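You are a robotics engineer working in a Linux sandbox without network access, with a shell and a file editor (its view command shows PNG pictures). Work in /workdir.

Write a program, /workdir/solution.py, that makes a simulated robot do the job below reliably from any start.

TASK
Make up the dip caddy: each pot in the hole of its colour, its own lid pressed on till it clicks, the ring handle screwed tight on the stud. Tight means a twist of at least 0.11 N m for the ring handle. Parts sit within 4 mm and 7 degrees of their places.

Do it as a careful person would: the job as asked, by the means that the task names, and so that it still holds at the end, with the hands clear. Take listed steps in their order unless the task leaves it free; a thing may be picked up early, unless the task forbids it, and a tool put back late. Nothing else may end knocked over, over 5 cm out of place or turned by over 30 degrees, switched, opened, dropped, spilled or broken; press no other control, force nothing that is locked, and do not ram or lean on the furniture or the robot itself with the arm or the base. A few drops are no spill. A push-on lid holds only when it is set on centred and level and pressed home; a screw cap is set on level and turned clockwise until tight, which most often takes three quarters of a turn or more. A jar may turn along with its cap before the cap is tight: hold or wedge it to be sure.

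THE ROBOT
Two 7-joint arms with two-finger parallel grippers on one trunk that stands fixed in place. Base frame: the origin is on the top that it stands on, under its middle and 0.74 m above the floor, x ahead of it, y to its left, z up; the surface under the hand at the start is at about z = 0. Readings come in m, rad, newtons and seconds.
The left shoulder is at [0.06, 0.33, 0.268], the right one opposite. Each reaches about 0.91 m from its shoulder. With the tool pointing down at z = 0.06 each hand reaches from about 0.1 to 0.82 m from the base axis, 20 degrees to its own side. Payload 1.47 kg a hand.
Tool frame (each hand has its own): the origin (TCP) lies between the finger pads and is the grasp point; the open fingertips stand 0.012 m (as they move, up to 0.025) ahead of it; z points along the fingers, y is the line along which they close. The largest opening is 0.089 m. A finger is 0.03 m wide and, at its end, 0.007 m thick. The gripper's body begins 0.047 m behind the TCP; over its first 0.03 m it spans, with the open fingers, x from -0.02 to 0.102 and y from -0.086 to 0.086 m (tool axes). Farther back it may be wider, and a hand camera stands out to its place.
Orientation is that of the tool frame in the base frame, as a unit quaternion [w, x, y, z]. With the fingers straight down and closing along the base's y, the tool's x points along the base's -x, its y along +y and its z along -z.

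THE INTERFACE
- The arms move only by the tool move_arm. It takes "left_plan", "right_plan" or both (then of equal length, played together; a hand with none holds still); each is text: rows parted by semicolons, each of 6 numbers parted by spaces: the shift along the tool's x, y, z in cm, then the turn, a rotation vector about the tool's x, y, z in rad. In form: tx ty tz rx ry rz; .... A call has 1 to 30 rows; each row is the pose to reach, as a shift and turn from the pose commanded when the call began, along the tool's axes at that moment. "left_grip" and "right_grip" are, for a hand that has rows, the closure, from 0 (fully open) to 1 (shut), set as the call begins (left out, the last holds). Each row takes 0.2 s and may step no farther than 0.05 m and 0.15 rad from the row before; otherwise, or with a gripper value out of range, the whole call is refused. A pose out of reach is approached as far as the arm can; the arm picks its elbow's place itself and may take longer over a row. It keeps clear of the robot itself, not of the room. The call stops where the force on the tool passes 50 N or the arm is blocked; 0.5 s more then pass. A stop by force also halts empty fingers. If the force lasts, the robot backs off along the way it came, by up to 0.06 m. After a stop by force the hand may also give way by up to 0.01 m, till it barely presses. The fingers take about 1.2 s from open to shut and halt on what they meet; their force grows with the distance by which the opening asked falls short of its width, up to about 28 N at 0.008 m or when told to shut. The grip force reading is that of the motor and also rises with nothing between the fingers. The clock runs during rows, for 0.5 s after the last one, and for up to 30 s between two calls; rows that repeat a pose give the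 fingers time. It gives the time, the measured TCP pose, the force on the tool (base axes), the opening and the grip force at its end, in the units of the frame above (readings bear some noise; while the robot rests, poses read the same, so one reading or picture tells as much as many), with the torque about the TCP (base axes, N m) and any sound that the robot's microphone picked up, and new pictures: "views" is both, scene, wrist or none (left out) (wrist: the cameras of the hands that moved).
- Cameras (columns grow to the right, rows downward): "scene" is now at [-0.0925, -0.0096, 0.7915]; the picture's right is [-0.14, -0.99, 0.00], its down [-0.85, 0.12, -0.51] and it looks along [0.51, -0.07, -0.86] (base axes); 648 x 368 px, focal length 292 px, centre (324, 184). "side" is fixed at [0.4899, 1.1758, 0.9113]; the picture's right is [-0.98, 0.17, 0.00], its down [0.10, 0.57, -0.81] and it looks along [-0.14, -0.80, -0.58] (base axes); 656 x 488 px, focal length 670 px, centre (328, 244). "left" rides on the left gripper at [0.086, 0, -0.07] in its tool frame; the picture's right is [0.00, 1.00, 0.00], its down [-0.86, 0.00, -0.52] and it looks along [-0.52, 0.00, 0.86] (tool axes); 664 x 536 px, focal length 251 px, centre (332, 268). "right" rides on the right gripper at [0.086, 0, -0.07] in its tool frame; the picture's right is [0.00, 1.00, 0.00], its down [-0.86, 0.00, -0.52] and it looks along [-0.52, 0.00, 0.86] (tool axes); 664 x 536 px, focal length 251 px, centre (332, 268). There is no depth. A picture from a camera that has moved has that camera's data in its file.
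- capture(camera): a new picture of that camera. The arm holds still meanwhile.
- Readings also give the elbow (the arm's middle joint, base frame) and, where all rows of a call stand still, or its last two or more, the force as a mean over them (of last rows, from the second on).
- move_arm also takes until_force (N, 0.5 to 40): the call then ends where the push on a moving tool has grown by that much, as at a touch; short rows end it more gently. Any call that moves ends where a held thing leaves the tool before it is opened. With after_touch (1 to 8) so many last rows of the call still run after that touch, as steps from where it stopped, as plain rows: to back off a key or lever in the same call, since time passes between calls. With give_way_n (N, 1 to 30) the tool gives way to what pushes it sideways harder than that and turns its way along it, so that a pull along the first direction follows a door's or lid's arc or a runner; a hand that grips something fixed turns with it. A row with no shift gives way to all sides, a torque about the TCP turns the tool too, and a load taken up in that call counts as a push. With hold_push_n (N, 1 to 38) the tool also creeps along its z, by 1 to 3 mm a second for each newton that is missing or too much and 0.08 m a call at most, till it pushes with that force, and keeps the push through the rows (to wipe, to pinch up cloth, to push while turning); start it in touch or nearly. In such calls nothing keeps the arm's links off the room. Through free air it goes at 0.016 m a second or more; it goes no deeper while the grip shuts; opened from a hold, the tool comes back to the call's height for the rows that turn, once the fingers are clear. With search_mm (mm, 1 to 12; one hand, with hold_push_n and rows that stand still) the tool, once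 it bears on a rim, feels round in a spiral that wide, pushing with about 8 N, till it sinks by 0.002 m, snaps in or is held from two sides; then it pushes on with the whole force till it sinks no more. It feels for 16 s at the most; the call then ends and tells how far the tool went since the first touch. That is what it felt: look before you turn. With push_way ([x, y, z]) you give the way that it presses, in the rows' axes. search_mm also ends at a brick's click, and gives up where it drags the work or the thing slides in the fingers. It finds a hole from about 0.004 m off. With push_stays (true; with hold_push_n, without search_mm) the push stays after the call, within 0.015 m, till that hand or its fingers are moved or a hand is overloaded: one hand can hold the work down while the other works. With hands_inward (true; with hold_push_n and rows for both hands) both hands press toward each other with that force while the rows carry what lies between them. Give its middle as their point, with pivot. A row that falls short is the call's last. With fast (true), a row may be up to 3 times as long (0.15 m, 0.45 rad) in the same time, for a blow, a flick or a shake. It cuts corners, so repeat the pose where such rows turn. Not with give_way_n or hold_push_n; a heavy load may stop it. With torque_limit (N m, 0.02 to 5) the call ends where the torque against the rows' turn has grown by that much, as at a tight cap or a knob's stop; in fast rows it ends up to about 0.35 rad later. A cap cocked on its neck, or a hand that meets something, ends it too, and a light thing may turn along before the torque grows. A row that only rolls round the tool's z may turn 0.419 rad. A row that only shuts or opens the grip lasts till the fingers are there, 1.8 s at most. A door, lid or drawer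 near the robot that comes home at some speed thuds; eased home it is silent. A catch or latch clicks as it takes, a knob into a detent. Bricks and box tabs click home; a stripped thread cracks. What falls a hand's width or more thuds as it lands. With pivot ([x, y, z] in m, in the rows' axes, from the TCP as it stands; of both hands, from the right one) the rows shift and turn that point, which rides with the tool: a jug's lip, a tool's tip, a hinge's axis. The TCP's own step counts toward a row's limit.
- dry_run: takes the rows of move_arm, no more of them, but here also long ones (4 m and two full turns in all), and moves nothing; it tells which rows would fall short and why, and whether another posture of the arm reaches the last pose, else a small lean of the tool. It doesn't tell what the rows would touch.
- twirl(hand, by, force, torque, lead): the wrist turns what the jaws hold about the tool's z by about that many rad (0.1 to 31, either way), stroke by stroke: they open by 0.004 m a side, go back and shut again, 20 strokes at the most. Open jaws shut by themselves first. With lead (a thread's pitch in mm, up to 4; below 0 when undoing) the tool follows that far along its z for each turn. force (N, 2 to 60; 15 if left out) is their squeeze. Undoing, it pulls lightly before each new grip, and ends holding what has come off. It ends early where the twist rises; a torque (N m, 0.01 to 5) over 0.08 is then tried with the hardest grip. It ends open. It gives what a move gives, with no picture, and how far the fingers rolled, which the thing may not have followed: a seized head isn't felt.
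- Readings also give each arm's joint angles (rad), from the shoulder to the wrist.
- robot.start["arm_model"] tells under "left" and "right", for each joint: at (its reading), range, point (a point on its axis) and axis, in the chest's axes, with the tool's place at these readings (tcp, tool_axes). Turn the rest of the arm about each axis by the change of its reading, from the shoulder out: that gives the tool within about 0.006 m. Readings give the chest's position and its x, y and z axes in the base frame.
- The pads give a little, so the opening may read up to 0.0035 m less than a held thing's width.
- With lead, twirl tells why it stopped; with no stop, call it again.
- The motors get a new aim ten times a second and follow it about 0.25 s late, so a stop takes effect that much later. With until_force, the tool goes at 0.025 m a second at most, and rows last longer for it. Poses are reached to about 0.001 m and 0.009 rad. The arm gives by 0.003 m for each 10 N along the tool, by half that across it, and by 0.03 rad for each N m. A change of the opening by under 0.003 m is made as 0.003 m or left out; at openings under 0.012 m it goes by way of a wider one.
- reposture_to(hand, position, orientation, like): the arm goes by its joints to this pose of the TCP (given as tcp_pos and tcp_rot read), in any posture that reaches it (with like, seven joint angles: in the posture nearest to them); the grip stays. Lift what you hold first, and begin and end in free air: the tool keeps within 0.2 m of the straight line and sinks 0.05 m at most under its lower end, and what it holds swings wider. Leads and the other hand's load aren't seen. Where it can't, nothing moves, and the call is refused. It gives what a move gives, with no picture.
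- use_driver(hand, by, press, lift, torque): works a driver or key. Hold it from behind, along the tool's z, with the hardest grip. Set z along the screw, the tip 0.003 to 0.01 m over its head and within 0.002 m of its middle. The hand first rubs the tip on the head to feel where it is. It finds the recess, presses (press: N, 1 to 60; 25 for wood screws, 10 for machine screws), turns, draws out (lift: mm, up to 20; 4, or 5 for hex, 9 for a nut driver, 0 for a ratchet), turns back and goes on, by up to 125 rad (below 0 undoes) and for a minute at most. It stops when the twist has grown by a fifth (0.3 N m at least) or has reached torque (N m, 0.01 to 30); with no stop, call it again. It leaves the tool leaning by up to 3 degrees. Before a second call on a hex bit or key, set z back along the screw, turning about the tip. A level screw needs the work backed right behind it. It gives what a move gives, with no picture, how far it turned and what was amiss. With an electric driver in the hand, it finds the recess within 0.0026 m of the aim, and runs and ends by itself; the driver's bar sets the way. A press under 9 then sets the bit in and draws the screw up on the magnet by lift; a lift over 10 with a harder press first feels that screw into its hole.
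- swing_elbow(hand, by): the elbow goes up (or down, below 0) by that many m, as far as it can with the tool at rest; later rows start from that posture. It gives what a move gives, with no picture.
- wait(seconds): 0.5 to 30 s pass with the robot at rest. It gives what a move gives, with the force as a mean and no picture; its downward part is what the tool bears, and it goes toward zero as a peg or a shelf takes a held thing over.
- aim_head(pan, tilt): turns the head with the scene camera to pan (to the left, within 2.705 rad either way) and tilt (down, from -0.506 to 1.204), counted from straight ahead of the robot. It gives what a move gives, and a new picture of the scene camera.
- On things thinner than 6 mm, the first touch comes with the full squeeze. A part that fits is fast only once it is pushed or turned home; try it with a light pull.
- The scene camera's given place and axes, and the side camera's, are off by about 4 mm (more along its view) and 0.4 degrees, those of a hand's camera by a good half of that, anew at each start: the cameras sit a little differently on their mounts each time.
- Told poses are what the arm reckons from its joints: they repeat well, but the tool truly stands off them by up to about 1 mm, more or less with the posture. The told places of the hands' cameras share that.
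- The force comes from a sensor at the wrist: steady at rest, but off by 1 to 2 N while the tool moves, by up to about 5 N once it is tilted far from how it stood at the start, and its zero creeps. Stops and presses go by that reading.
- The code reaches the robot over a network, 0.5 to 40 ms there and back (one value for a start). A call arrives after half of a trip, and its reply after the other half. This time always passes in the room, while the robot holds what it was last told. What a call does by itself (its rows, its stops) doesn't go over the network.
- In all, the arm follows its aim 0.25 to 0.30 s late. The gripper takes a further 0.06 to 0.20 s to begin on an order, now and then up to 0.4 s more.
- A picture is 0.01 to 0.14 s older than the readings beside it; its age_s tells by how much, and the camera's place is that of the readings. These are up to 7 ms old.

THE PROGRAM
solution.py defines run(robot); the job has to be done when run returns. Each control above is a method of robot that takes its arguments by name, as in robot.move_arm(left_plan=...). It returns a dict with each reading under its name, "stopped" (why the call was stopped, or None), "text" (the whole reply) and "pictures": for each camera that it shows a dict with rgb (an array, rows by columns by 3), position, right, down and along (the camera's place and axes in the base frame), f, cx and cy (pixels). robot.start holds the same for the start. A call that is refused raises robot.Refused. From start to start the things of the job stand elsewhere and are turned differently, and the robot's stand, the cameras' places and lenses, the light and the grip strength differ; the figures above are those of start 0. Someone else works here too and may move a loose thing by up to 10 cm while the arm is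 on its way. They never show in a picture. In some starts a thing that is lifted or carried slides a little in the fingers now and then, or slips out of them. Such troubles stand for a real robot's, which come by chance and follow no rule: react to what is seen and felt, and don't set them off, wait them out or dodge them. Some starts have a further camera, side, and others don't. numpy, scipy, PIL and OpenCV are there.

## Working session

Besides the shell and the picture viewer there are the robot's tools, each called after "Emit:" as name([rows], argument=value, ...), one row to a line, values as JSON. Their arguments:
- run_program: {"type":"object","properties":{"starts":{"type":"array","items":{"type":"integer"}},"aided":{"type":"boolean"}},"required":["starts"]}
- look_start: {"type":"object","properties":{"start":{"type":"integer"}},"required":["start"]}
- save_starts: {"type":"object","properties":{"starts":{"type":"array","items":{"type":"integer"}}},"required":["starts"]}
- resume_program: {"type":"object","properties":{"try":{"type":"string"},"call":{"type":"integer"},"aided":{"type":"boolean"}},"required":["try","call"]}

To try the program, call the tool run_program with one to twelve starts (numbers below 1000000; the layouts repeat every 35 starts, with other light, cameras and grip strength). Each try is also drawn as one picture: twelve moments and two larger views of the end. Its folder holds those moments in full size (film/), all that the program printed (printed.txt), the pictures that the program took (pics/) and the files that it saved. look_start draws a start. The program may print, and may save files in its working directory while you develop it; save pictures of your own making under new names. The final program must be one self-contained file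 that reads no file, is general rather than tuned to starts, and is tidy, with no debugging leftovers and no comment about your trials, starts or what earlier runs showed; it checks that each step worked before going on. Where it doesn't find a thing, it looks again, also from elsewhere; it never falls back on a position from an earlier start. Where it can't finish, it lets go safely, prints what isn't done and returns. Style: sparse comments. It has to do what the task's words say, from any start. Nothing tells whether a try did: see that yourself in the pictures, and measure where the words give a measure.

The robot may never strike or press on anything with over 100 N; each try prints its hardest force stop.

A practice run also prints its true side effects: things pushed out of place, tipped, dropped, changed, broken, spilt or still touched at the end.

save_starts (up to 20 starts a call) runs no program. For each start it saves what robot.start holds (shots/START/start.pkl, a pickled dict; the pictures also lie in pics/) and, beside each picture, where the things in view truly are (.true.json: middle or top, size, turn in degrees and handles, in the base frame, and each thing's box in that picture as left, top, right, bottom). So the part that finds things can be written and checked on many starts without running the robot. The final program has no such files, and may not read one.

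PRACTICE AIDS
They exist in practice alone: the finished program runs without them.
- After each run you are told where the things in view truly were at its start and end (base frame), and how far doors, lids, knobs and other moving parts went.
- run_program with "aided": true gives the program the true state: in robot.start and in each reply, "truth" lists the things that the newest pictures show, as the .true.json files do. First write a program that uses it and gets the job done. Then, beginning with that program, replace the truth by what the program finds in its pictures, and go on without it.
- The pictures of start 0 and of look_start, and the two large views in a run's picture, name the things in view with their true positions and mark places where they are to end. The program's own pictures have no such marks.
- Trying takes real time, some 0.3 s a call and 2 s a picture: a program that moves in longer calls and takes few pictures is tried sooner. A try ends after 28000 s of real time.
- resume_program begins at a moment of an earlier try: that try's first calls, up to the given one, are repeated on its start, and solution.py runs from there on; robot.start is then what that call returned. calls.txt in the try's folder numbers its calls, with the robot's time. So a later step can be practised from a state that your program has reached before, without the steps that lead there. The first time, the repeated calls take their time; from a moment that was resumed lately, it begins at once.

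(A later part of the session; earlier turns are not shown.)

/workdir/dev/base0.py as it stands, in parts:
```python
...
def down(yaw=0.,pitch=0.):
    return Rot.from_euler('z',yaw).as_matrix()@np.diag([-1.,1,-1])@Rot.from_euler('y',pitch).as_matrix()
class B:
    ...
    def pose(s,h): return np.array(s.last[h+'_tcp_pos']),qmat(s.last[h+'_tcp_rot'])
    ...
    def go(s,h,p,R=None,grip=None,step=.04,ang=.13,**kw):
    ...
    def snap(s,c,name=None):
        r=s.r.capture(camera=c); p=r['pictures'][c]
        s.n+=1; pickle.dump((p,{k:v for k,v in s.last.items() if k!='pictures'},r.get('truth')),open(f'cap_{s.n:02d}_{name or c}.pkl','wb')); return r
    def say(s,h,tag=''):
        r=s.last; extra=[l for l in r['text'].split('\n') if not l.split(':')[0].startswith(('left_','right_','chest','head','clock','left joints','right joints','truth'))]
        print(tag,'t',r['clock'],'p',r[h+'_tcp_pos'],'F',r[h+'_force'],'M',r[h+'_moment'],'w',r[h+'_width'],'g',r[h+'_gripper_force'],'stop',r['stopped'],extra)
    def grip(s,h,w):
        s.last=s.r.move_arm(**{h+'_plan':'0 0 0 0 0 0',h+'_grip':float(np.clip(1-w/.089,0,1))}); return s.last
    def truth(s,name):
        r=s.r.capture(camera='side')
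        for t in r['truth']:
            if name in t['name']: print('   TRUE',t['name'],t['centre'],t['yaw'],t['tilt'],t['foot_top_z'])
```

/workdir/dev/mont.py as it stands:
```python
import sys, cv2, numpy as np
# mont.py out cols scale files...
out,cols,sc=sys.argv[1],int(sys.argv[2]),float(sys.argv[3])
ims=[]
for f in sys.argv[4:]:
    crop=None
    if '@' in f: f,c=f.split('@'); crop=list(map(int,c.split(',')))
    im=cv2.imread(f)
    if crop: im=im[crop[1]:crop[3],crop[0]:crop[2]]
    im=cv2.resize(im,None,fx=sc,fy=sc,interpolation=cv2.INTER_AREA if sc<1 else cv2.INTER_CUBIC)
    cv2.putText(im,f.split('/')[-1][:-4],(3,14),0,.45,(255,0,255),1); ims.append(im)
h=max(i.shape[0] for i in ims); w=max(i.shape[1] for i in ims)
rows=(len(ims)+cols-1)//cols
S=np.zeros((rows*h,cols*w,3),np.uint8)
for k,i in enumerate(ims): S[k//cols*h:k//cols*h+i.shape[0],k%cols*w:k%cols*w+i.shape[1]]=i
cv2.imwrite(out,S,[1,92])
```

```bash
cd /workdir; cat runs/005_start0/printed.txt | cut -c1-330
```

```text
<class 'list'> {'name': 'black dip caddy', 'centre': [0.29, -0.05, 0.019], 'size': [0.256, 0.184, 0.037], 'yaw': -90.0, 'tilt': 0, 'foot_top_z': [0.0, 0.037]}
touch 0.089 t 8.6 p [0.3208, 0.2998, 0.012] F [0.2, 0.0, 0.4] M [-0.02, 0.02, 0.0] w 0.089 g 0.5 stop stopped in row 20 (left hand): the force on the tool changed by as much as was asked; the commanded pose now lies on the row's line, as far along as the tool got ["stopped in row 20 (left hand): the force on the tool changed by 
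touch 0.075 t 14.9 p [0.3206, 0.2998, 0.017] F [-0.3, 0.0, 1.0] M [0.0, -0.01, 0.01] w 0.0752 g 0.5 stop stopped in row 16 (left hand): the force on the tool changed by as much as was asked; the commanded pose now lies on the row's line, as far along as the tool got ["stopped in row 16 (left hand): the force on the tool changed 
touch 0.06 t 20.6 p [0.3203, 0.2996, 0.0208] F [-0.2, 0.1, 0.6] M [-0.04, -0.07, 0.01] w 0.0602 g 0.4 stop stopped in row 12 (left hand): the force on the tool changed by as much as was asked; the commanded pose now lies on the row's line, as far along as the tool got ["stopped in row 12 (left hand): the force on the tool change
touch 0.05 t 25.7 p [0.3195, 0.2999, 0.0226] F [0.2, 0.5, 0.6] M [-0.04, 0.05, 0.0] w 0.0499 g 0.0 stop stopped in row 10 (left hand): the force on the tool changed by as much as was asked; the commanded pose now lies on the row's line, as far along as the tool got ["stopped in row 10 (left hand): the force on the tool changed b
touch 0.03 t 30.5 p [0.3201, 0.3002, 0.0245] F [0.1, -0.1, 0.7] M [-0.03, 0.0, 0.0] w 0.0301 g 0.1 stop stopped in row 8 (left hand): the force on the tool changed by as much as was asked; the commanded pose now lies on the row's line, as far along as the tool got ["stopped in row 8 (left hand): the force on the tool changed by 
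touch 0.01 t 35.4 p [0.3201, 0.3006, 0.0249] F [0.0, 0.0, 0.6] M [-0.01, -0.01, 0.0] w 0.0099 g 0.0 stop stopped in row 8 (left hand): the force on the tool changed by as much as was asked; the commanded pose now lies on the row's line, as far along as the tool got ["stopped in row 8 (left hand): the force on the tool changed by
touch 0 t 40.2 p [0.3198, 0.2999, 0.024] F [-0.2, 0.1, 0.3] M [0.0, -0.01, 0.0] w 0.0 g 22.4 stop stopped in row 8 (left hand): the force on the tool changed by as much as was asked; the commanded pose now lies on the row's line, as far along as the tool got ["stopped in row 8 (left hand): the force on the tool changed by as muc
grip 0.052 t 48.1 p [0.2455, 0.132, 0.0462] F [0.0, 0.1, 0.1] M [-0.02, 0.0, 0.01] w 0.0518 g 0.0 stop None []
grip 0.048 t 49.1 p [0.2454, 0.132, 0.0462] F [-0.2, 0.1, 0.4] M [0.0, -0.03, 0.01] w 0.0483 g 0.5 stop None []
grip 0.045 t 50.3 p [0.2455, 0.132, 0.0465] F [-0.2, 0.3, 1.1] M [-0.02, -0.02, 0.01] w 0.0477 g 6.1 stop None []
lifted t 51.2 p [0.2463, 0.1304, 0.0998] F [-0.1, 0.0, -0.4] M [0.0, -0.02, 0.0] w 0.0477 g 6.2 stop None []
   TRUE hot dip pot [0.247, 0.129, 0.073] -5.0 0 [0.053, 0.094]
seated t 57.3 p [0.3342, -0.05, 0.0524] F [0.1, 0.5, 0.6] M [-0.06, 0.03, 0.0] w 0.0477 g 6.2 stop stopped in row 14 (left hand): the force on the tool changed by as much as was asked; the commanded pose now lies on the row's line, as far along as the tool got ["stopped in row 14 (left hand): the force on the tool changed by as 
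   TRUE hot dip pot [0.336, -0.051, 0.026] -5.0 0 [0.006, 0.046]
open t 58.5 p [0.3345, -0.0491, 0.0525] F [0.1, 0.2, -0.1] M [-0.02, 0.02, 0.0] w 0.0643 g 0.0 stop None []
   TRUE hot dip pot [0.336, -0.05, 0.026] -5.0 0 [0.006, 0.046]
 t 66.1 p [0.5643, -0.3295, 0.0225] F [-0.3, -0.2, 0.1] M [0.03, -0.03, -0.01] w 0.0762 g 0.1 stop None []
grip 0.059 t 67.3 p [0.5642, -0.3295, 0.0223] F [-0.2, 0.0, 0.0] M [0.0, -0.02, 0.0] w 0.0589 g 0.0 stop None []
grip 0.055 t 68.6 p [0.5642, -0.3296, 0.0227] F [-0.4, -0.5, 0.8] M [0.0, -0.04, -0.02] w 0.055 g 0.9 stop None []
grip 0.051 t 70.3 p [0.5642, -0.3295, 0.0228] F [-0.2, 0.0, 0.3] M [0.02, -0.03, 0.0] w 0.055 g 14.6 stop None []
grip 0.047 t 71.2 p [0.5642, -0.3295, 0.0229] F [-0.3, -0.1, 0.1] M [0.0, -0.03, 0.0] w 0.055 g 27.3 stop None []
   TRUE red dip lid [0.564, -0.331, 0.082] 120.0 0 [0.077, 0.087]
   TRUE red dip lid [0.333, -0.051, 0.058] -110.0 0 [0.053, 0.063]
touch t 81.8 p [0.3339, -0.05, 0.0632] F [-0.4, -0.4, 0.8] M [0.05, -0.04, 0.0] w 0.055 g 27.5 stop stopped in row 16 (right hand): the force on the tool changed by as much as was asked; the commanded pose now lies on the row's line, as far along as the tool got ["stopped in row 16 (right hand): the force on the tool changed by 
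   TRUE red dip lid [0.334, -0.05, 0.046] -110.0 0 [0.041, 0.051]
push t 82.6 p [0.3342, -0.0499, 0.0632] F [-0.3, -0.5, 2.5] M [0.05, -0.06, 0.0] w 0.055 g 27.5 stop None []
push t 83.4 p [0.3342, -0.0498, 0.0631] F [-0.8, -1.3, 4.9] M [0.03, -0.06, -0.01] w 0.055 g 27.2 stop None []
push t 84.1 p [0.3342, -0.0496, 0.063] F [0.1, -2.1, 7.1] M [-0.01, -0.07, -0.01] w 0.055 g 26.9 stop None []
push t 84.9 p [0.3342, -0.0497, 0.063] F [-0.9, -0.8, 8.7] M [0.03, -0.04, 0.0] w 0.055 g 26.8 stop None []
push t 85.7 p [0.3344, -0.0492, 0.063] F [-0.3, -3.1, 11.2] M [-0.04, -0.01, -0.01] w 0.055 g 27.5 stop None []
push t 86.4 p [0.3345, -0.0492, 0.063] F [-0.2, -2.0, 12.9] M [-0.03, -0.01, -0.01] w 0.055 g 27.4 stop None []
push t 87.2 p [0.3346, -0.0491, 0.0629] F [-1.8, -2.7, 15.4] M [-0.03, 0.02, -0.01] w 0.055 g 27.3 stop None []
push t 87.9 p [0.3347, -0.0489, 0.0629] F [-1.1, -3.5, 17.4] M [-0.04, 0.0, 0.0] w 0.055 g 26.9 stop None []
push t 88.7 p [0.3347, -0.0487, 0.0629] F [-0.8, -3.0, 17.2] M [-0.03, 0.02, 0.0] w 0.055 g 27.1 stop None []
push t 89.4 p [0.3348, -0.0485, 0.0622] F [-0.5, -1.9, 18.8] M [-0.05, 0.04, -0.01] w 0.055 g 27.6 stop None []
push t 90.2 p [0.3349, -0.0485, 0.0614] F [-0.5, -1.8, 18.8] M [-0.01, 0.02, -0.01] w 0.055 g 27.7 stop None []
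push t 90.9 p [0.3346, -0.0483, 0.0602] F [-0.3, -1.5, 18.2] M [-0.03, 0.02, -0.01] w 0.055 g 26.6 stop None []
push t 91.7 p [0.3347, -0.048, 0.059] F [-0.6, -1.8, 18.7] M [-0.02, 0.0, -0.01] w 0.055 g 26.4 stop None []
push t 92.4 p [0.3348, -0.048, 0.0581] F [-0.4, -2.0, 18.7] M [-0.01, 0.02, -0.02] w 0.055 g 26.3 stop None []
   TRUE red dip lid [0.334, -0.048, 0.045] -107.0 0 [0.04, 0.05]
   TRUE red dip lid [0.334, -0.048, 0.046] -107.0 0 [0.041, 0.051]
   TRUE hot dip pot [0.334, -0.049, 0.026] -5.0 0 [0.006, 0.046]
```

```bash
cd /workdir; python3 - <<'E'
s=open('dev/base0.py').read()
s=s.replace("'stop',r['stopped'],extra)","[e.split('; the commanded')[0][:200] for e in extra])")
open('dev/base0.py','w').write(s)
E
tail -5 runs/005_start0/calls.txt; cat dev/base0.py > solution.py; cat >> solution.py <<'E'
def run(robot):
    b=B(robot); b.last=robot.wait(seconds=.5)
    b.grip('right',.012); b.grip('right',.010)
    b.go('right',[.334,-.049,.082],down(np.pi/2)); b.snap('right','a')
    b.go('right',[.334,-.049,.05],down(np.pi/2),until_force=10,step=.001); b.say('right','touch')
    for k in range(16):
        b.last=robot.move_arm(right_plan='0 0 0.1 0 0 0'); b.say('right','push')
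        if 'click' in b.last['text'] or b.last['right_force'][2]>42: break
    print({k:v for k,v in b.last.items() if not k.startswith(('left','right','chest','text','truth'))})
    b.truth('red dip lid')
    b.go('right',[.334,-.05,.12],down(np.pi/2)); b.grip('right',.07); b.snap('right','lidon'); b.truth('red dip lid'); b.truth('hot')
E
```

```text
82 94.0 s move_arm
83 95.0 s move_arm
84 95.0 s capture
85 95.1 s capture
86 95.1 s capture
```

Emit:
resume_program(try="005_start0", call=86, aided=true)

```text
start 0: the program ran to its end; ended at 119 s after 28 calls; force stops 0; side effects: none; picture: runs/006_start0/film.png
truly, at the start (base frame, m): black dip caddy middle [0.29, -0.05, 0.019], turned -90.0 degrees; garlic dip pot middle [0.493, 0.364, 0.02], turned -133.0 degrees; hot dip pot middle [0.246, 0.131, 0.02], turned -5.0 degrees; herb dip pot middle [0.416, 0.229, 0.02], turned 37.0 degrees; almond dip pot middle [0.419, 0.155, 0.02], turned -90.0 degrees; gravy dip pot middle [0.322, 0.138, 0.02], turned -97.0 degrees; mustard dip pot middle [0.436, -0.002, 0.02], turned -149.0 degrees; white dip lid middle [0.417, -0.314, 0.005], turned 17.0 degrees; red dip lid middle [0.564, -0.33, 0.005], turned 120.0 degrees; green dip lid middle [0.241, -0.273, 0.005], turned 9.0 degrees; orange dip lid middle [0.21, -0.441, 0.005], turned 49.0 degrees; brown dip lid middle [0.452, -0.45, 0.005], turned 14.0 degrees; yellow dip lid middle [0.434, -0.137, 0.005], turned -4.0 degrees; ring handle middle [0.323, -0.28, 0.01], turned 3.0 degrees; leaflet middle [0.591, -0.021, 0.133], turned -93.0 degrees
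truly, at the end (base frame, m): black dip caddy middle [0.29, -0.05, 0.019], turned -90.0 degrees; garlic dip pot middle [0.493, 0.364, 0.02], turned -133.0 degrees; hot dip pot middle [0.333, -0.05, 0.026], turned -4.0 degrees; herb dip pot middle [0.416, 0.229, 0.02], turned 37.0 degrees; almond dip pot middle [0.419, 0.155, 0.02], turned -90.0 degrees; gravy dip pot middle [0.322, 0.138, 0.02], turned -97.0 degrees; mustard dip pot middle [0.436, -0.002, 0.02], turned -149.0 degrees; white dip lid middle [0.417, -0.314, 0.005], turned 17.0 degrees; red dip lid middle [0.333, -0.05, 0.044], turned -107.0 degrees; green dip lid middle [0.241, -0.273, 0.005], turned 9.0 degrees; orange dip lid middle [0.21, -0.441, 0.005], turned 49.0 degrees; brown dip lid middle [0.452, -0.45, 0.005], turned 14.0 degrees; yellow dip lid middle [0.434, -0.137, 0.005], turned -4.0 degrees; ring handle middle [0.323, -0.28, 0.01], turned 3.0 degrees; leaflet middle [0.591, -0.021, 0.133], turned -93.0 degrees
touch t 102.7 p [0.3343, -0.048, 0.0759] F [-0.3, -1.4, 1.4] M [0.08, 0.04, -0.01] w 0.0102 g 0.0 ['stopped in row 12 (right hand): the force on the tool changed by as much as was asked']
push t 103.5 p [0.3343, -0.048, 0.0759] F [-0.3, -1.5, 2.5] M [0.08, 0.03, 0.0] w 0.0102 g 0.0 []
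push t 104.2 p [0.3343, -0.0479, 0.0758] F [-0.6, -2.3, 4.9] M [0.08, 0.05, -0.01] w 0.0102 g 0.1 []
push t 105.0 p [0.3343, -0.0481, 0.0757] F [-0.5, -1.1, 6.3] M [0.1, 0.04, 0.0] w 0.0102 g 0.1 []
push t 105.7 p [0.3344, -0.0479, 0.0756] F [-1.1, -3.3, 9.2] M [0.0, 0.08, -0.01] w 0.0102 g 0.0 []
push t 106.5 p [0.3343, -0.0479, 0.0755] F [-0.2, -2.6, 10.8] M [0.03, 0.01, -0.01] w 0.0102 g 0.0 []
push t 107.2 p [0.3344, -0.0479, 0.0754] F [-1.4, -2.8, 13.0] M [0.01, 0.07, -0.01] w 0.0102 g 0.1 []
push t 108.0 p [0.3346, -0.0481, 0.0752] F [-0.6, -3.9, 15.2] M [-0.04, 0.03, 0.0] w 0.0102 g 0.0 []
push t 108.7 p [0.3348, -0.0481, 0.0751] F [-1.9, -4.5, 17.6] M [-0.04, 0.11, -0.02] w 0.0102 g 0.2 []
push t 109.5 p [0.3348, -0.048, 0.0751] F [-1.3, -5.7, 19.8] M [-0.08, 0.07, -0.01] w 0.0102 g 0.6 []
push t 110.2 p [0.3348, -0.048, 0.0751] F [-1.2, -5.4, 19.8] M [-0.1, 0.08, 0.0] w 0.0102 g 0.3 []
push t 111.0 p [0.3347, -0.0483, 0.0741] F [-1.7, -7.0, 20.6] M [-0.1, 0.09, -0.01] w 0.0102 g 0.6 ['heard: snap']
push t 111.8 p [0.3348, -0.0482, 0.0741] F [-2.0, -9.2, 23.2] M [-0.14, 0.11, -0.01] w 0.0109 g 0.6 []
push t 112.5 p [0.3349, -0.0481, 0.074] F [-2.4, -10.2, 25.5] M [-0.18, 0.12, -0.01] w 0.0109 g 1.3 []
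push t 113.3 p [0.335, -0.0482, 0.074] F [-2.5, -8.5, 27.1] M [-0.18, 0.1, -0.01] w 0.0109 g 1.1 []
push t 114.8 p [0.3353, -0.0476, 0.0737] F [-2.4, -9.0, 29.8] M [-0.28, 0.04, -0.01] w 0.0064 g 1.3 []
push t 115.6 p [0.3354, -0.0476, 0.0737] F [-3.1, -9.2, 31.5] M [-0.31, 0.1, -0.01] w 0.0064 g 0.9 []
{'stopped': None, 'clock': 115.6, 'head pan, tilt': [-0.143, 1.033], 'pictures': {}}
   TRUE red dip lid [0.336, -0.048, 0.044] -107.0 0 [0.039, 0.049]
   TRUE red dip lid [0.333, -0.05, 0.044] -107.0 0 [0.04, 0.049]
   TRUE hot dip pot [0.333, -0.05, 0.026] -4.0 0 [0.006, 0.046]
```

```bash
cd /workdir; cat runs/006*/printed.txt | cut -c1-330; ls runs/005_start0/pics/*.png runs/006*/pics/*.png | grep -v side | tr '\n' ' '
```

```text
touch t 102.7 p [0.3343, -0.048, 0.0759] F [-0.3, -1.4, 1.4] M [0.08, 0.04, -0.01] w 0.0102 g 0.0 ['stopped in row 12 (right hand): the force on the tool changed by as much as was asked']
push t 103.5 p [0.3343, -0.048, 0.0759] F [-0.3, -1.5, 2.5] M [0.08, 0.03, 0.0] w 0.0102 g 0.0 []
push t 104.2 p [0.3343, -0.0479, 0.0758] F [-0.6, -2.3, 4.9] M [0.08, 0.05, -0.01] w 0.0102 g 0.1 []
push t 105.0 p [0.3343, -0.0481, 0.0757] F [-0.5, -1.1, 6.3] M [0.1, 0.04, 0.0] w 0.0102 g 0.1 []
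push t 105.7 p [0.3344, -0.0479, 0.0756] F [-1.1, -3.3, 9.2] M [0.0, 0.08, -0.01] w 0.0102 g 0.0 []
push t 106.5 p [0.3343, -0.0479, 0.0755] F [-0.2, -2.6, 10.8] M [0.03, 0.01, -0.01] w 0.0102 g 0.0 []
push t 107.2 p [0.3344, -0.0479, 0.0754] F [-1.4, -2.8, 13.0] M [0.01, 0.07, -0.01] w 0.0102 g 0.1 []
push t 108.0 p [0.3346, -0.0481, 0.0752] F [-0.6, -3.9, 15.2] M [-0.04, 0.03, 0.0] w 0.0102 g 0.0 []
push t 108.7 p [0.3348, -0.0481, 0.0751] F [-1.9, -4.5, 17.6] M [-0.04, 0.11, -0.02] w 0.0102 g 0.2 []
push t 109.5 p [0.3348, -0.048, 0.0751] F [-1.3, -5.7, 19.8] M [-0.08, 0.07, -0.01] w 0.0102 g 0.6 []
push t 110.2 p [0.3348, -0.048, 0.0751] F [-1.2, -5.4, 19.8] M [-0.1, 0.08, 0.0] w 0.0102 g 0.3 []
push t 111.0 p [0.3347, -0.0483, 0.0741] F [-1.7, -7.0, 20.6] M [-0.1, 0.09, -0.01] w 0.0102 g 0.6 ['heard: snap']
push t 111.8 p [0.3348, -0.0482, 0.0741] F [-2.0, -9.2, 23.2] M [-0.14, 0.11, -0.01] w 0.0109 g 0.6 []
push t 112.5 p [0.3349, -0.0481, 0.074] F [-2.4, -10.2, 25.5] M [-0.18, 0.12, -0.01] w 0.0109 g 1.3 []
push t 113.3 p [0.335, -0.0482, 0.074] F [-2.5, -8.5, 27.1] M [-0.18, 0.1, -0.01] w 0.0109 g 1.1 []
push t 114.8 p [0.3353, -0.0476, 0.0737] F [-2.4, -9.0, 29.8] M [-0.28, 0.04, -0.01] w 0.0064 g 1.3 []
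push t 115.6 p [0.3354, -0.0476, 0.0737] F [-3.1, -9.2, 31.5] M [-0.31, 0.1, -0.01] w 0.0064 g 0.9 []
{'stopped': None, 'clock': 115.6, 'head pan, tilt': [-0.143, 1.033], 'pictures': {}}
   TRUE red dip lid [0.336, -0.048, 0.044] -107.0 0 [0.039, 0.049]
   TRUE red dip lid [0.333, -0.05, 0.044] -107.0 0 [0.04, 0.049]
   TRUE hot dip pot [0.333, -0.05, 0.026] -4.0 0 [0.006, 0.046]
runs/005_start0/pics/000_left.png runs/005_start0/pics/000_right.png runs/005_start0/pics/000_scene.png runs/005_start0/pics/040_left.png runs/005_start0/pics/046_left.png runs/005_start0/pics/051_left.png runs/005_start0/pics/057_left.png runs/005_start0/pics/063_right.png runs/005_start0/pics/070_right.png runs/005_start0/pics/076_right.png runs/005_start0/pics/100_right.png runs/006_start0/pics/109_right.png runs/006_start0/pics/133_right.png 
```

```bash
cd /workdir; P=runs/005_start0/pics; C=@150,150,510,470; python3 dev/mont.py dev/m.jpg 4 1.3 $P/040_left.png$C $P/046_left.png$C $P/051_left.png$C $P/057_left.png$C $P/063_right.png$C $P/070_right.png$C $P/076_right.png$C runs/006_start0/pics/133_right.png$C
```

```text
(no output)
```

View /workdir/dev/m.jpg

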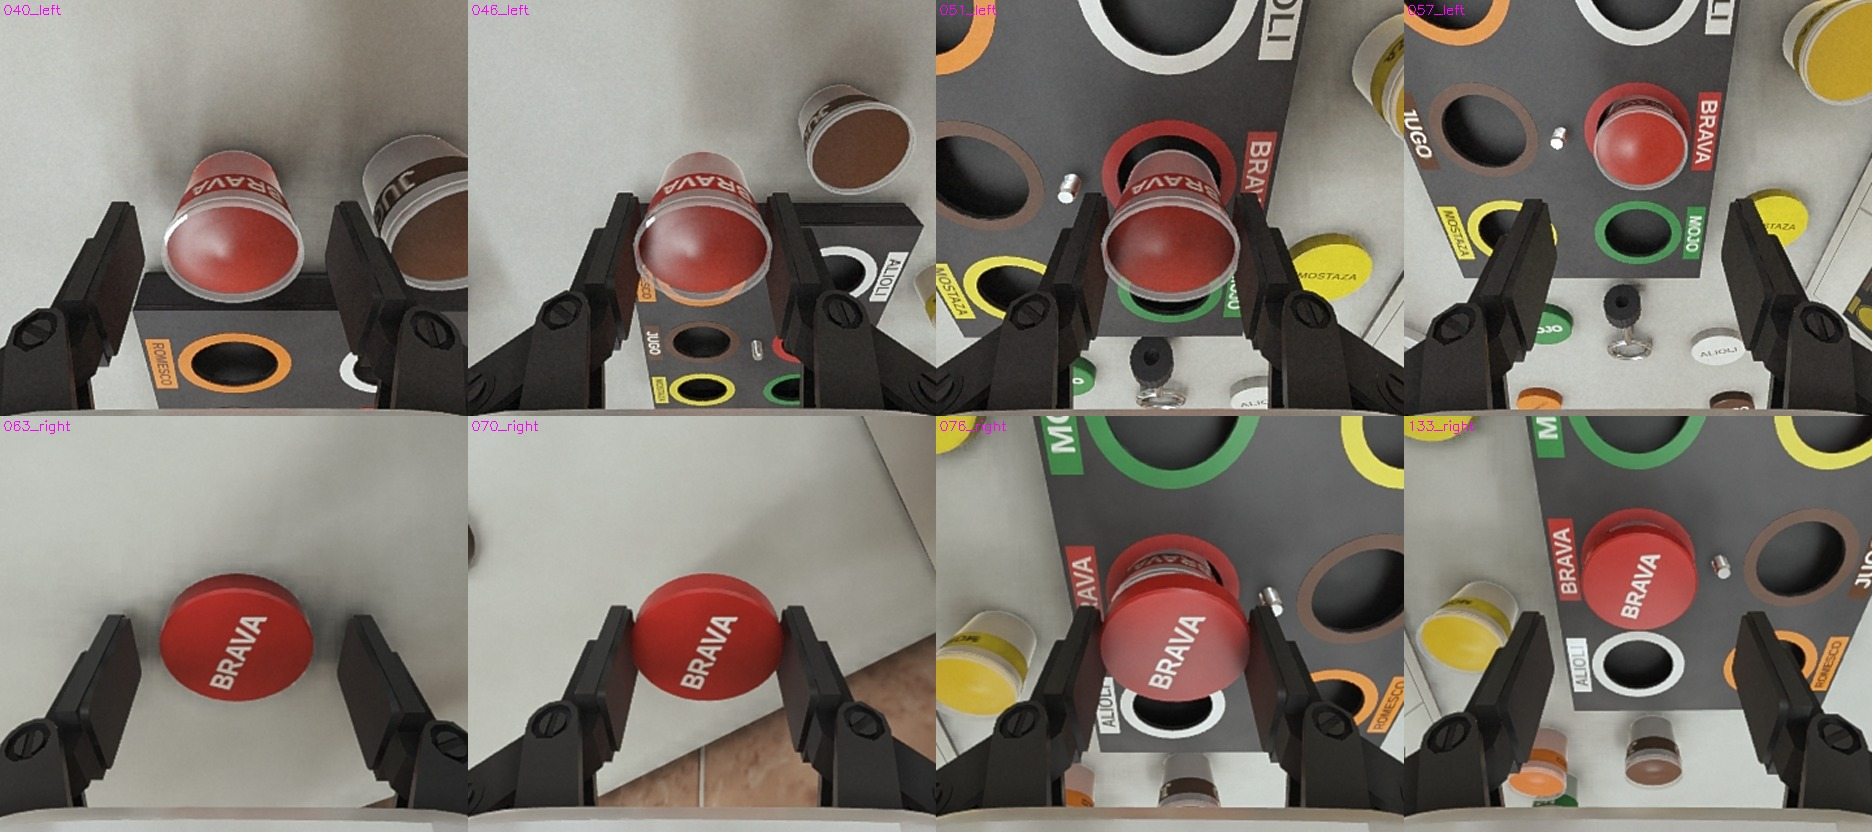

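```bash
cd /workdir; tail -1 runs/006_start0/calls.txt; cat dev/base0.py > solution.py; cat >> solution.py <<'E'
def run(robot):
    b=B(robot); b.last=robot.wait(seconds=.5); h='right'
    def hd():
        r=robot.capture(camera='side')
        t=[t for t in r['truth'] if 'handle' in t['name']]; print('  TRUE',t); return t[0] if t else None
    yaw=np.radians(3-90); al=np.radians(55)
    k=-np.array([np.cos(yaw),np.sin(yaw),0])
    c=np.array([.323,-.28,0]); a=-k*np.cos(.122)-np.array([0,0,np.sin(.122)])
    foot=np.array([.323,-.28,.0095])-a*.063
    b.go(h,[.33,-.28,.16],down(0)); b.grip(h,.035)
    R=down(yaw,al); p=c+[0,0,.0285]
    b.go(h,p+[0,0,.1],down(yaw)); b.go(h,p+[0,0,.06],R); b.snap(h,'pre'); b.go(h,p,R,step=.01); b.say(h,'at'); b.snap(h,'at')
    b.grip(h,0); b.say(h,'grip')
    p0,R0=b.pose(h); ft=R0.T@(foot-p0); at=R0.T@a
    b.go(h,p+[0,0,.12],R); b.say(h,'lift'); b.snap(h,'lift'); hd()
    R2=down(0,al-np.radians(97)); spot=np.array([.54,-.38,0])
    b.go(h,[.45,-.38,.17],down(0,0)); b.go(h,spot-R2@ft+[0,0,.02],R2); b.snap(h,'over'); print(R2@at); hd()
    b.go(h,spot-R2@ft-[0,0,.01],R2,step=.002,until_force=2); b.say(h,'stood'); hd()
    b.grip(h,.03); hd(); p1,_=b.pose(h)
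    b.go(h,p1-R2[:,2]*.06,R2); b.go(h,p1-R2[:,2]*.06+[0,0,.1],R2); b.snap(h,'standing'); t=hd()
    c=np.array(t['centre']); c[2]=0
    R3=down(-np.pi/2)
    b.go(h,c+[0,0,.19],R3); b.snap(h,'above'); b.go(h,c+[0,0,.126],R3); b.snap(h,'around'); b.grip(h,0); b.say(h,'ring'); hd()
    b.go(h,c+[0,0,.2],R3); b.say(h,'lift'); b.snap(h,'held'); hd()
    b.go(h,[.29,-.05,.2],R3); b.go(h,[.29,-.05,.18],R3); b.snap(h,'overstud'); hd()
    b.go(h,[.29,-.05,.14],R3,step=.001,until_force=3); b.say(h,'touch'); b.snap(h,'touch'); hd()
E
```

```text
114 119.2 s capture
```

Emit:
resume_program(try="006_start0", call=114, aided=true)

```text
start 0: the program ran to its end; ended at 163 s after 40 calls; force stops 0; side effects: dip handle is still touched; picture: runs/007_start0/film.png
truly, at the start (base frame, m): black dip caddy middle [0.29, -0.05, 0.019], turned -90.0 degrees; garlic dip pot middle [0.493, 0.364, 0.02], turned -133.0 degrees; hot dip pot middle [0.246, 0.131, 0.02], turned -5.0 degrees; herb dip pot middle [0.416, 0.229, 0.02], turned 37.0 degrees; almond dip pot middle [0.419, 0.155, 0.02], turned -90.0 degrees; gravy dip pot middle [0.322, 0.138, 0.02], turned -97.0 degrees; mustard dip pot middle [0.436, -0.002, 0.02], turned -149.0 degrees; white dip lid middle [0.417, -0.314, 0.005], turned 17.0 degrees; red dip lid middle [0.564, -0.33, 0.005], turned 120.0 degrees; green dip lid middle [0.241, -0.273, 0.005], turned 9.0 degrees; orange dip lid middle [0.21, -0.441, 0.005], turned 49.0 degrees; brown dip lid middle [0.452, -0.45, 0.005], turned 14.0 degrees; yellow dip lid middle [0.434, -0.137, 0.005], turned -4.0 degrees; ring handle middle [0.323, -0.28, 0.01], turned 3.0 degrees; leaflet middle [0.591, -0.021, 0.133], turned -93.0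 degrees
truly, at the end (base frame, m): black dip caddy middle [0.29, -0.05, 0.019], turned -90.0 degrees; garlic dip pot middle [0.493, 0.364, 0.02], turned -133.0 degrees; hot dip pot middle [0.334, -0.051, 0.026], turned -4.0 degrees; herb dip pot middle [0.416, 0.229, 0.02], turned 37.0 degrees; almond dip pot middle [0.419, 0.155, 0.02], turned -90.0 degrees; gravy dip pot middle [0.322, 0.138, 0.02], turned -97.0 degrees; mustard dip pot middle [0.436, -0.002, 0.02], turned -149.0 degrees; white dip lid middle [0.417, -0.314, 0.005], turned 17.0 degrees; red dip lid middle [0.334, -0.051, 0.044], turned -107.0 degrees; green dip lid middle [0.241, -0.273, 0.005], turned 9.0 degrees; orange dip lid middle [0.21, -0.441, 0.005], turned 49.0 degrees; brown dip lid middle [0.452, -0.45, 0.005], turned 14.0 degrees; yellow dip lid middle [0.434, -0.137, 0.005], turned -4.0 degrees; ring handle middle [0.29, -0.05, 0.092], turned 90.0 degrees; leaflet middle [0.591, -0.021, 0.133], turned -93.0 degrees
at t 131.8 p [0.323, -0.2812, 0.0281] F [0.1, 0.1, 0.1] M [-0.02, 0.01, 0.0] w 0.0349 g 0.1 []
grip t 133.2 p [0.323, -0.2801, 0.0282] F [-0.1, -0.1, 0.1] M [0.01, 0.0, -0.02] w 0.008 g 28.9 []
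lift t 134.6 p [0.3225, -0.2808, 0.1492] F [0.1, 0.1, -0.8] M [0.0, 0.01, 0.0] w 0.008 g 27.9 []
  TRUE [{'name': 'ring handle', 'centre': [0.322, -0.281, 0.131], 'size': [0.05, 0.032, 0.126], 'yaw': 3.0, 'tilt': 97, 'foot_top_z': [0.107, 0.155]}]
[4.58619933e-03 6.96713912e-04 9.99989241e-01]
  TRUE [{'name': 'ring handle', 'centre': [0.539, -0.379, 0.082], 'size': [0.05, 0.032, 0.126], 'yaw': 90.0, 'tilt': 0, 'foot_top_z': [0.019, 0.145]}]
stood t 142.7 p [0.5219, -0.3801, 0.061] F [0.4, -0.5, 0.4] M [0.05, 0.03, 0.06] w 0.008 g 27.7 ['stopped in row 12 (right hand): the force on the tool changed by as much as was asked']
  TRUE [{'name': 'ring handle', 'centre': [0.54, -0.38, 0.063], 'size': [0.05, 0.032, 0.126], 'yaw': 90.0, 'tilt': 0, 'foot_top_z': [0.0, 0.126]}]
  TRUE [{'name': 'ring handle', 'centre': [0.539, -0.379, 0.063], 'size': [0.05, 0.032, 0.126], 'yaw': 90.0, 'tilt': 0, 'foot_top_z': [0.0, 0.126]}]
  TRUE [{'name': 'ring handle', 'centre': [0.539, -0.379, 0.063], 'size': [0.05, 0.032, 0.126], 'yaw': 90.0, 'tilt': 0, 'foot_top_z': [0.0, 0.126]}]
ring t 152.2 p [0.539, -0.3794, 0.1258] F [-0.4, -0.3, 0.1] M [0.03, -0.05, 0.0] w 0.0058 g 27.2 []
  TRUE [{'name': 'ring handle', 'centre': [0.539, -0.379, 0.063], 'size': [0.05, 0.032, 0.126], 'yaw': 90.0, 'tilt': 0, 'foot_top_z': [0.0, 0.126]}]
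lift t 153.2 p [0.5386, -0.3788, 0.1997] F [-0.2, -0.5, -0.5] M [0.06, -0.02, -0.01] w 0.0058 g 26.6 []
  TRUE [{'name': 'ring handle', 'centre': [0.539, -0.379, 0.137], 'size': [0.05, 0.032, 0.126], 'yaw': 90.0, 'tilt': 0, 'foot_top_z': [0.074, 0.2]}]
  TRUE [{'name': 'ring handle', 'centre': [0.29, -0.05, 0.117], 'size': [0.05, 0.032, 0.126], 'yaw': 90.0, 'tilt': 0, 'foot_top_z': [0.054, 0.18]}]
touch t 163.0 p [0.2901, -0.0503, 0.1543] F [0.6, -1.8, -0.2] M [0.07, 0.01, -0.01] w 0.0058 g 26.9 ['stopped in row 28 (right hand): the force on the tool changed by as much as was asked']
  TRUE [{'name': 'ring handle', 'centre': [0.29, -0.05, 0.092], 'size': [0.05, 0.032, 0.126], 'yaw': 90.0, 'tilt': 0, 'foot_top_z': [0.029, 0.155]}]
```

```bash
cd /workdir; tail -1 runs/007_start0/calls.txt; cat dev/base0.py > solution.py; cat >> solution.py <<'E'
def run(robot):
    b=B(robot); b.last=robot.wait(seconds=.5); h='right'
    def hd():
        r=robot.capture(camera='side')
        print('  TRUE',[(t['centre'],t['yaw'],t['tilt']) for t in r['truth'] if 'handle' in t['name'] or 'caddy' in t['name']])
    tot=0
    for stroke in range(6):
        b.last=robot.move_arm(right_plan='0 0 0 0 0 0; 0 0 0 0 0 0',hold_push_n=5); b.say(h,'push'); print(b.last.get("right joints allow a turn about the tool's z of"))
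        for k in range(4):
            b.last=robot.move_arm(right_plan='; '.join('0 0 0 0 0 %.4f'%(np.pi/16*i) for i in range(1,5)),hold_push_n=5,torque_limit=.2); tot+=45
            b.say(h,'turn %d'%tot)
            if b.last['stopped']: hd(); return
        hd()
        b.grip(h,.065); b.last=robot.move_arm(right_plan='; '.join('0 0 0 0 0 %.4f'%(-np.pi/8*i) for i in range(1,9))); b.grip(h,0); b.say(h,'regrip'); hd()
E
```

```text
154 163.0 s capture
```

Emit:
resume_program(try="007_start0", call=154, aided=true)

```text
start 0: the program ran to its end; ended at 240 s after 61 calls; force stops 0; side effects: dip handle is still touched; picture: runs/008_start0/film.png
truly, at the start (base frame, m): black dip caddy middle [0.29, -0.05, 0.019], turned -90.0 degrees; garlic dip pot middle [0.493, 0.364, 0.02], turned -133.0 degrees; hot dip pot middle [0.246, 0.131, 0.02], turned -5.0 degrees; herb dip pot middle [0.416, 0.229, 0.02], turned 37.0 degrees; almond dip pot middle [0.419, 0.155, 0.02], turned -90.0 degrees; gravy dip pot middle [0.322, 0.138, 0.02], turned -97.0 degrees; mustard dip pot middle [0.436, -0.002, 0.02], turned -149.0 degrees; white dip lid middle [0.417, -0.314, 0.005], turned 17.0 degrees; red dip lid middle [0.564, -0.33, 0.005], turned 120.0 degrees; green dip lid middle [0.241, -0.273, 0.005], turned 9.0 degrees; orange dip lid middle [0.21, -0.441, 0.005], turned 49.0 degrees; brown dip lid middle [0.452, -0.45, 0.005], turned 14.0 degrees; yellow dip lid middle [0.434, -0.137, 0.005], turned -4.0 degrees; ring handle middle [0.323, -0.28, 0.01], turned 3.0 degrees; leaflet middle [0.591, -0.021, 0.133], turned -93.0 degrees
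truly, at the end (base frame, m): black dip caddy middle [0.29, -0.05, 0.019], turned -90.0 degrees; garlic dip pot middle [0.493, 0.364, 0.02], turned -133.0 degrees; hot dip pot middle [0.334, -0.051, 0.026], turned -4.0 degrees; herb dip pot middle [0.416, 0.229, 0.02], turned 37.0 degrees; almond dip pot middle [0.419, 0.155, 0.02], turned -90.0 degrees; gravy dip pot middle [0.322, 0.138, 0.02], turned -97.0 degrees; mustard dip pot middle [0.436, -0.002, 0.02], turned -149.0 degrees; white dip lid middle [0.417, -0.314, 0.005], turned 17.0 degrees; red dip lid middle [0.334, -0.051, 0.044], turned -107.0 degrees; green dip lid middle [0.241, -0.273, 0.005], turned 9.0 degrees; orange dip lid middle [0.21, -0.441, 0.005], turned 49.0 degrees; brown dip lid middle [0.452, -0.45, 0.005], turned 14.0 degrees; yellow dip lid middle [0.434, -0.137, 0.005], turned -4.0 degrees; ring handle middle [0.29, -0.05, 0.088], turned 90.0 degrees; leaflet middle [0.591, -0.021, 0.133], turned -93.0 degrees
.04, -0.07, 0.0] w 0.0058 g 26.9 []
  TRUE [([0.29, -0.05, 0.019], -90.0, 0), ([0.29, -0.05, 0.09], -90.0, 0)]
push t 202.6 p [0.2903, -0.0501, 0.1467] F [-1.8, -3.4, 7.3] M [-0.07, -0.02, 0.0] w 0.0058 g 27.5 []
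[3.665, -3.142]
turn 585 t 204.0 p [0.2904, -0.0501, 0.1465] F [-1.4, -2.3, 5.2] M [-0.02, -0.01, 0.02] w 0.0058 g 27.8 []
turn 630 t 205.3 p [0.2905, -0.0502, 0.1463] F [-1.8, -2.8, 5.2] M [-0.01, -0.01, 0.02] w 0.0058 g 27.5 []
turn 675 t 206.7 p [0.2903, -0.0505, 0.1462] F [-2.4, -2.8, 5.5] M [-0.15, -0.25, 0.02] w 0.0058 g 26.7 []
turn 720 t 208.0 p [0.2901, -0.0505, 0.146] F [-2.1, -4.5, 4.8] M [0.1, 0.02, 0.01] w 0.0058 g 27.4 []
  TRUE [([0.29, -0.05, 0.019], -90.0, 0), ([0.29, -0.05, 0.089], 90.0, 0)]
regrip t 214.3 p [0.2898, -0.0496, 0.1445] F [0.6, -0.1, -0.1] M [0.05, -0.02, 0.01] w 0.0058 g 26.7 []
  TRUE [([0.29, -0.05, 0.019], -90.0, 0), ([0.29, -0.05, 0.089], 90.0, 0)]
push t 215.3 p [0.2899, -0.0495, 0.1445] F [-1.4, -2.9, 7.1] M [-0.06, 0.05, 0.01] w 0.0058 g 27.2 []
[3.665, -3.142]
turn 765 t 216.7 p [0.2904, -0.0497, 0.1443] F [-1.9, -3.2, 7.4] M [-0.07, 0.02, 0.02] w 0.0058 g 26.7 []
turn 810 t 218.0 p [0.2909, -0.0504, 0.1442] F [-0.1, -3.2, 6.8] M [-0.08, -0.23, 0.02] w 0.0058 g 27.4 []
turn 855 t 219.4 p [0.2904, -0.0508, 0.144] F [0.7, -5.1, 5.8] M [-0.13, -0.16, 0.02] w 0.0058 g 27.2 []
turn 900 t 220.8 p [0.29, -0.0513, 0.1438] F [-1.6, -3.8, 6.4] M [-0.26, 0.0, 0.02] w 0.0058 g 27.1 []
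  TRUE [([0.29, -0.05, 0.019], -90.0, 0), ([0.29, -0.05, 0.089], -90.0, 0)]
regrip t 227.0 p [0.2898, -0.0498, 0.1421] F [-1.0, 0.3, -0.2] M [-0.04, -0.03, -0.01] w 0.0058 g 26.7 []
  TRUE [([0.29, -0.05, 0.019], -90.0, 0), ([0.29, -0.05, 0.089], -90.0, 0)]
push t 228.0 p [0.2899, -0.0497, 0.1421] F [-3.0, -2.9, 6.9] M [-0.12, 0.0, 0.01] w 0.0058 g 26.8 []
[3.84, -3.142]
turn 945 t 229.4 p [0.2903, -0.0499, 0.1419] F [-2.4, -2.4, 5.1] M [-0.01, -0.04, 0.02] w 0.0058 g 27.3 []
turn 990 t 230.7 p [0.2908, -0.0504, 0.1415] F [0.6, -2.7, 4.2] M [-0.06, -0.2, 0.02] w 0.0058 g 26.8 []
turn 1035 t 232.1 p [0.2906, -0.0509, 0.1414] F [-1.4, -6.4, 7.7] M [-0.11, -0.18, 0.02] w 0.0058 g 27.2 []
turn 1080 t 233.4 p [0.2901, -0.0511, 0.1411] F [-1.6, -5.0, 6.3] M [-0.31, 0.02, 0.19] w 0.0058 g 26.9 []
  TRUE [([0.29, -0.05, 0.019], -90.0, 0), ([0.29, -0.05, 0.088], 91.0, 0)]
regrip t 239.5 p [0.29, -0.0503, 0.1392] F [-0.6, 0.0, -0.1] M [-0.01, -0.07, 0.04] w 0.0058 g 27.2 []
  TRUE [([0.29, -0.05, 0.019], -90.0, 0), ([0.29, -0.05, 0.088], 90.0, 0)]
```

```bash
cd /workdir; cat runs/008*/printed.txt | cut -c1-260; ls runs/007_start0/pics/*.png | grep -v side | tr '\n' ' '
```

```text
push t 165.0 p [0.2902, -0.0502, 0.1541] F [-0.5, -2.0, 5.1] M [-0.22, 0.02, -0.01] w 0.0058 g 26.6 []
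[3.491, -3.316]
turn 45 t 166.4 p [0.2902, -0.0502, 0.1539] F [-0.9, -2.1, 3.5] M [0.04, -0.01, 0.02] w 0.0058 g 26.8 []
turn 90 t 167.8 p [0.2902, -0.0502, 0.1536] F [-2.2, -2.7, 6.2] M [-0.03, -0.03, 0.0] w 0.0058 g 26.7 []
turn 135 t 169.1 p [0.2903, -0.0504, 0.1536] F [-1.7, -1.5, 3.5] M [-0.11, -0.21, 0.01] w 0.0058 g 27.2 []
turn 180 t 170.5 p [0.2901, -0.0503, 0.1533] F [-1.9, -5.1, 5.7] M [0.0, -0.03, -0.03] w 0.0058 g 27.6 []
  TRUE [([0.29, -0.05, 0.019], -90.0, 0), ([0.29, -0.05, 0.091], -90.0, 0)]
regrip t 176.8 p [0.2901, -0.0501, 0.1515] F [-0.1, 0.1, 0.2] M [0.01, -0.08, 0.0] w 0.0058 g 26.8 []
  TRUE [([0.29, -0.05, 0.019], -90.0, 0), ([0.29, -0.05, 0.091], -90.0, 0)]
push t 177.8 p [0.2902, -0.0499, 0.1514] F [-2.0, -3.1, 7.7] M [-0.11, -0.06, -0.01] w 0.0058 g 27.7 []
[3.665, -3.316]
turn 225 t 179.1 p [0.2906, -0.0499, 0.1512] F [-0.9, -2.8, 5.1] M [0.06, -0.02, 0.02] w 0.0058 g 27.0 []
turn 270 t 180.7 p [0.2907, -0.0502, 0.1509] F [0.5, -3.5, 5.3] M [-0.04, -0.28, 0.01] w 0.0058 g 26.8 []
turn 315 t 182.0 p [0.2905, -0.0506, 0.1505] F [1.1, -3.3, 5.2] M [-0.16, -0.17, 0.01] w 0.0058 g 27.0 []
turn 360 t 183.4 p [0.2902, -0.0507, 0.1503] F [-0.7, -3.0, 3.5] M [-0.06, -0.02, 0.02] w 0.0058 g 27.0 []
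  TRUE [([0.29, -0.05, 0.019], -90.0, 0), ([0.29, -0.05, 0.091], 90.0, 0)]
regrip t 189.3 p [0.2901, -0.05, 0.1497] F [-0.1, -0.1, -0.3] M [0.04, -0.06, -0.01] w 0.0058 g 27.1 []
  TRUE [([0.29, -0.051, 0.019], -90.0, 0), ([0.29, -0.051, 0.091], 90.0, 0)]
push t 190.3 p [0.2902, -0.0499, 0.1497] F [-2.3, -3.4, 7.6] M [-0.07, -0.04, 0.01] w 0.0058 g 27.2 []
[3.665, -3.142]
turn 405 t 191.6 p [0.2904, -0.05, 0.1495] F [-0.8, -2.5, 5.6] M [-0.02, 0.0, 0.01] w 0.0058 g 26.6 []
turn 450 t 193.0 p [0.2905, -0.0504, 0.1493] F [1.4, -2.3, 2.8] M [-0.03, -0.29, 0.03] w 0.0058 g 27.3 []
turn 495 t 194.3 p [0.2905, -0.0506, 0.1489] F [-0.1, -5.5, 6.1] M [-0.09, -0.21, 0.03] w 0.0058 g 26.5 []
turn 540 t 195.7 p [0.2902, -0.0508, 0.1487] F [-1.6, -4.7, 6.4] M [-0.22, -0.02, 0.02] w 0.0058 g 27.4 []
  TRUE [([0.29, -0.05, 0.019], -90.0, 0), ([0.29, -0.05, 0.09], -90.0, 0)]
regrip t 201.6 p [0.2902, -0.0502, 0.1467] F [0.4, -0.2, -0.2] M [0.04, -0.07, 0.0] w 0.0058 g 26.9 []
  TRUE [([0.29, -0.05, 0.019], -90.0, 0), ([0.29, -0.05, 0.09], -90.0, 0)]
push t 202.6 p [0.2903, -0.0501, 0.1467] F [-1.8, -3.4, 7.3] M [-0.07, -0.02, 0.0] w 0.0058 g 27.5 []
[3.665, -3.142]
turn 585 t 204.0 p [0.2904, -0.0501, 0.1465] F [-1.4, -2.3, 5.2] M [-0.02, -0.01, 0.02] w 0.0058 g 27.8 []
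turn 630 t 205.3 p [0.2905, -0.0502, 0.1463] F [-1.8, -2.8, 5.2] M [-0.01, -0.01, 0.02] w 0.0058 g 27.5 []
turn 675 t 206.7 p [0.2903, -0.0505, 0.1462] F [-2.4, -2.8, 5.5] M [-0.15, -0.25, 0.02] w 0.0058 g 26.7 []
turn 720 t 208.0 p [0.2901, -0.0505, 0.146] F [-2.1, -4.5, 4.8] M [0.1, 0.02, 0.01] w 0.0058 g 27.4 []
  TRUE [([0.29, -0.05, 0.019], -90.0, 0), ([0.29, -0.05, 0.089], 90.0, 0)]
regrip t 214.3 p [0.2898, -0.0496, 0.1445] F [0.6, -0.1, -0.1] M [0.05, -0.02, 0.01] w 0.0058 g 26.7 []
  TRUE [([0.29, -0.05, 0.019], -90.0, 0), ([0.29, -0.05, 0.089], 90.0, 0)]
push t 215.3 p [0.2899, -0.0495, 0.1445] F [-1.4, -2.9, 7.1] M [-0.06, 0.05, 0.01] w 0.0058 g 27.2 []
[3.665, -3.142]
turn 765 t 216.7 p [0.2904, -0.0497, 0.1443] F [-1.9, -3.2, 7.4] M [-0.07, 0.02, 0.02] w 0.0058 g 26.7 []
turn 810 t 218.0 p [0.2909, -0.0504, 0.1442] F [-0.1, -3.2, 6.8] M [-0.08, -0.23, 0.02] w 0.0058 g 27.4 []
turn 855 t 219.4 p [0.2904, -0.0508, 0.144] F [0.7, -5.1, 5.8] M [-0.13, -0.16, 0.02] w 0.0058 g 27.2 []
turn 900 t 220.8 p [0.29, -0.0513, 0.1438] F [-1.6, -3.8, 6.4] M [-0.26, 0.0, 0.02] w 0.0058 g 27.1 []
  TRUE [([0.29, -0.05, 0.019], -90.0, 0), ([0.29, -0.05, 0.089], -90.0, 0)]
regrip t 227.0 p [0.2898, -0.0498, 0.1421] F [-1.0, 0.3, -0.2] M [-0.04, -0.03, -0.01] w 0.0058 g 26.7 []
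  TRUE [([0.29, -0.05, 0.019], -90.0, 0), ([0.29, -0.05, 0.089], -90.0, 0)]
push t 228.0 p [0.2899, -0.0497, 0.1421] F [-3.0, -2.9, 6.9] M [-0.12, 0.0, 0.01] w 0.0058 g 26.8 []
[3.84, -3.142]
turn 945 t 229.4 p [0.2903, -0.0499, 0.1419] F [-2.4, -2.4, 5.1] M [-0.01, -0.04, 0.02] w 0.0058 g 27.3 []
turn 990 t 230.7 p [0.2908, -0.0504, 0.1415] F [0.6, -2.7, 4.2] M [-0.06, -0.2, 0.02] w 0.0058 g 26.8 []
turn 1035 t 232.1 p [0.2906, -0.0509, 0.1414] F [-1.4, -6.4, 7.7] M [-0.11, -0.18, 0.02] w 0.0058 g 27.2 []
turn 1080 t 233.4 p [0.2901, -0.0511, 0.1411] F [-1.6, -5.0, 6.3] M [-0.31, 0.02, 0.19] w 0.0058 g 26.9 []
  TRUE [([0.29, -0.05, 0.019], -90.0, 0), ([0.29, -0.05, 0.088], 91.0, 0)]
regrip t 239.5 p [0.29, -0.0503, 0.1392] F [-0.6, 0.0, -0.1] M [-0.01, -0.07, 0.04] w 0.0058 g 27.2 []
  TRUE [([0.29, -0.05, 0.019], -90.0, 0), ([0.29, -0.05, 0.088], 90.0, 0)]
runs/007_start0/pics/143_right.png runs/007_start0/pics/146_right.png runs/007_start0/pics/149_right.png runs/007_start0/pics/154_right.png runs/007_start0/pics/162_right.png runs/007_start0/pics/166_right.png runs/007_start0/pics/168_right.png runs/007_start0/pics/172_right.png runs/007_start0/pics/176_right.png runs/007_start0/pics/180_right.png 
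```

```bash
cd /workdir; P=runs/007_start0/pics; C=@170,130,500,460; python3 dev/mont.py dev/m.jpg 5 1.2 $(for n in 143 146 149 154 162 166 168 172 176 180; do echo $P/${n}_right.png$C; done)
```

```text
(no output)
```

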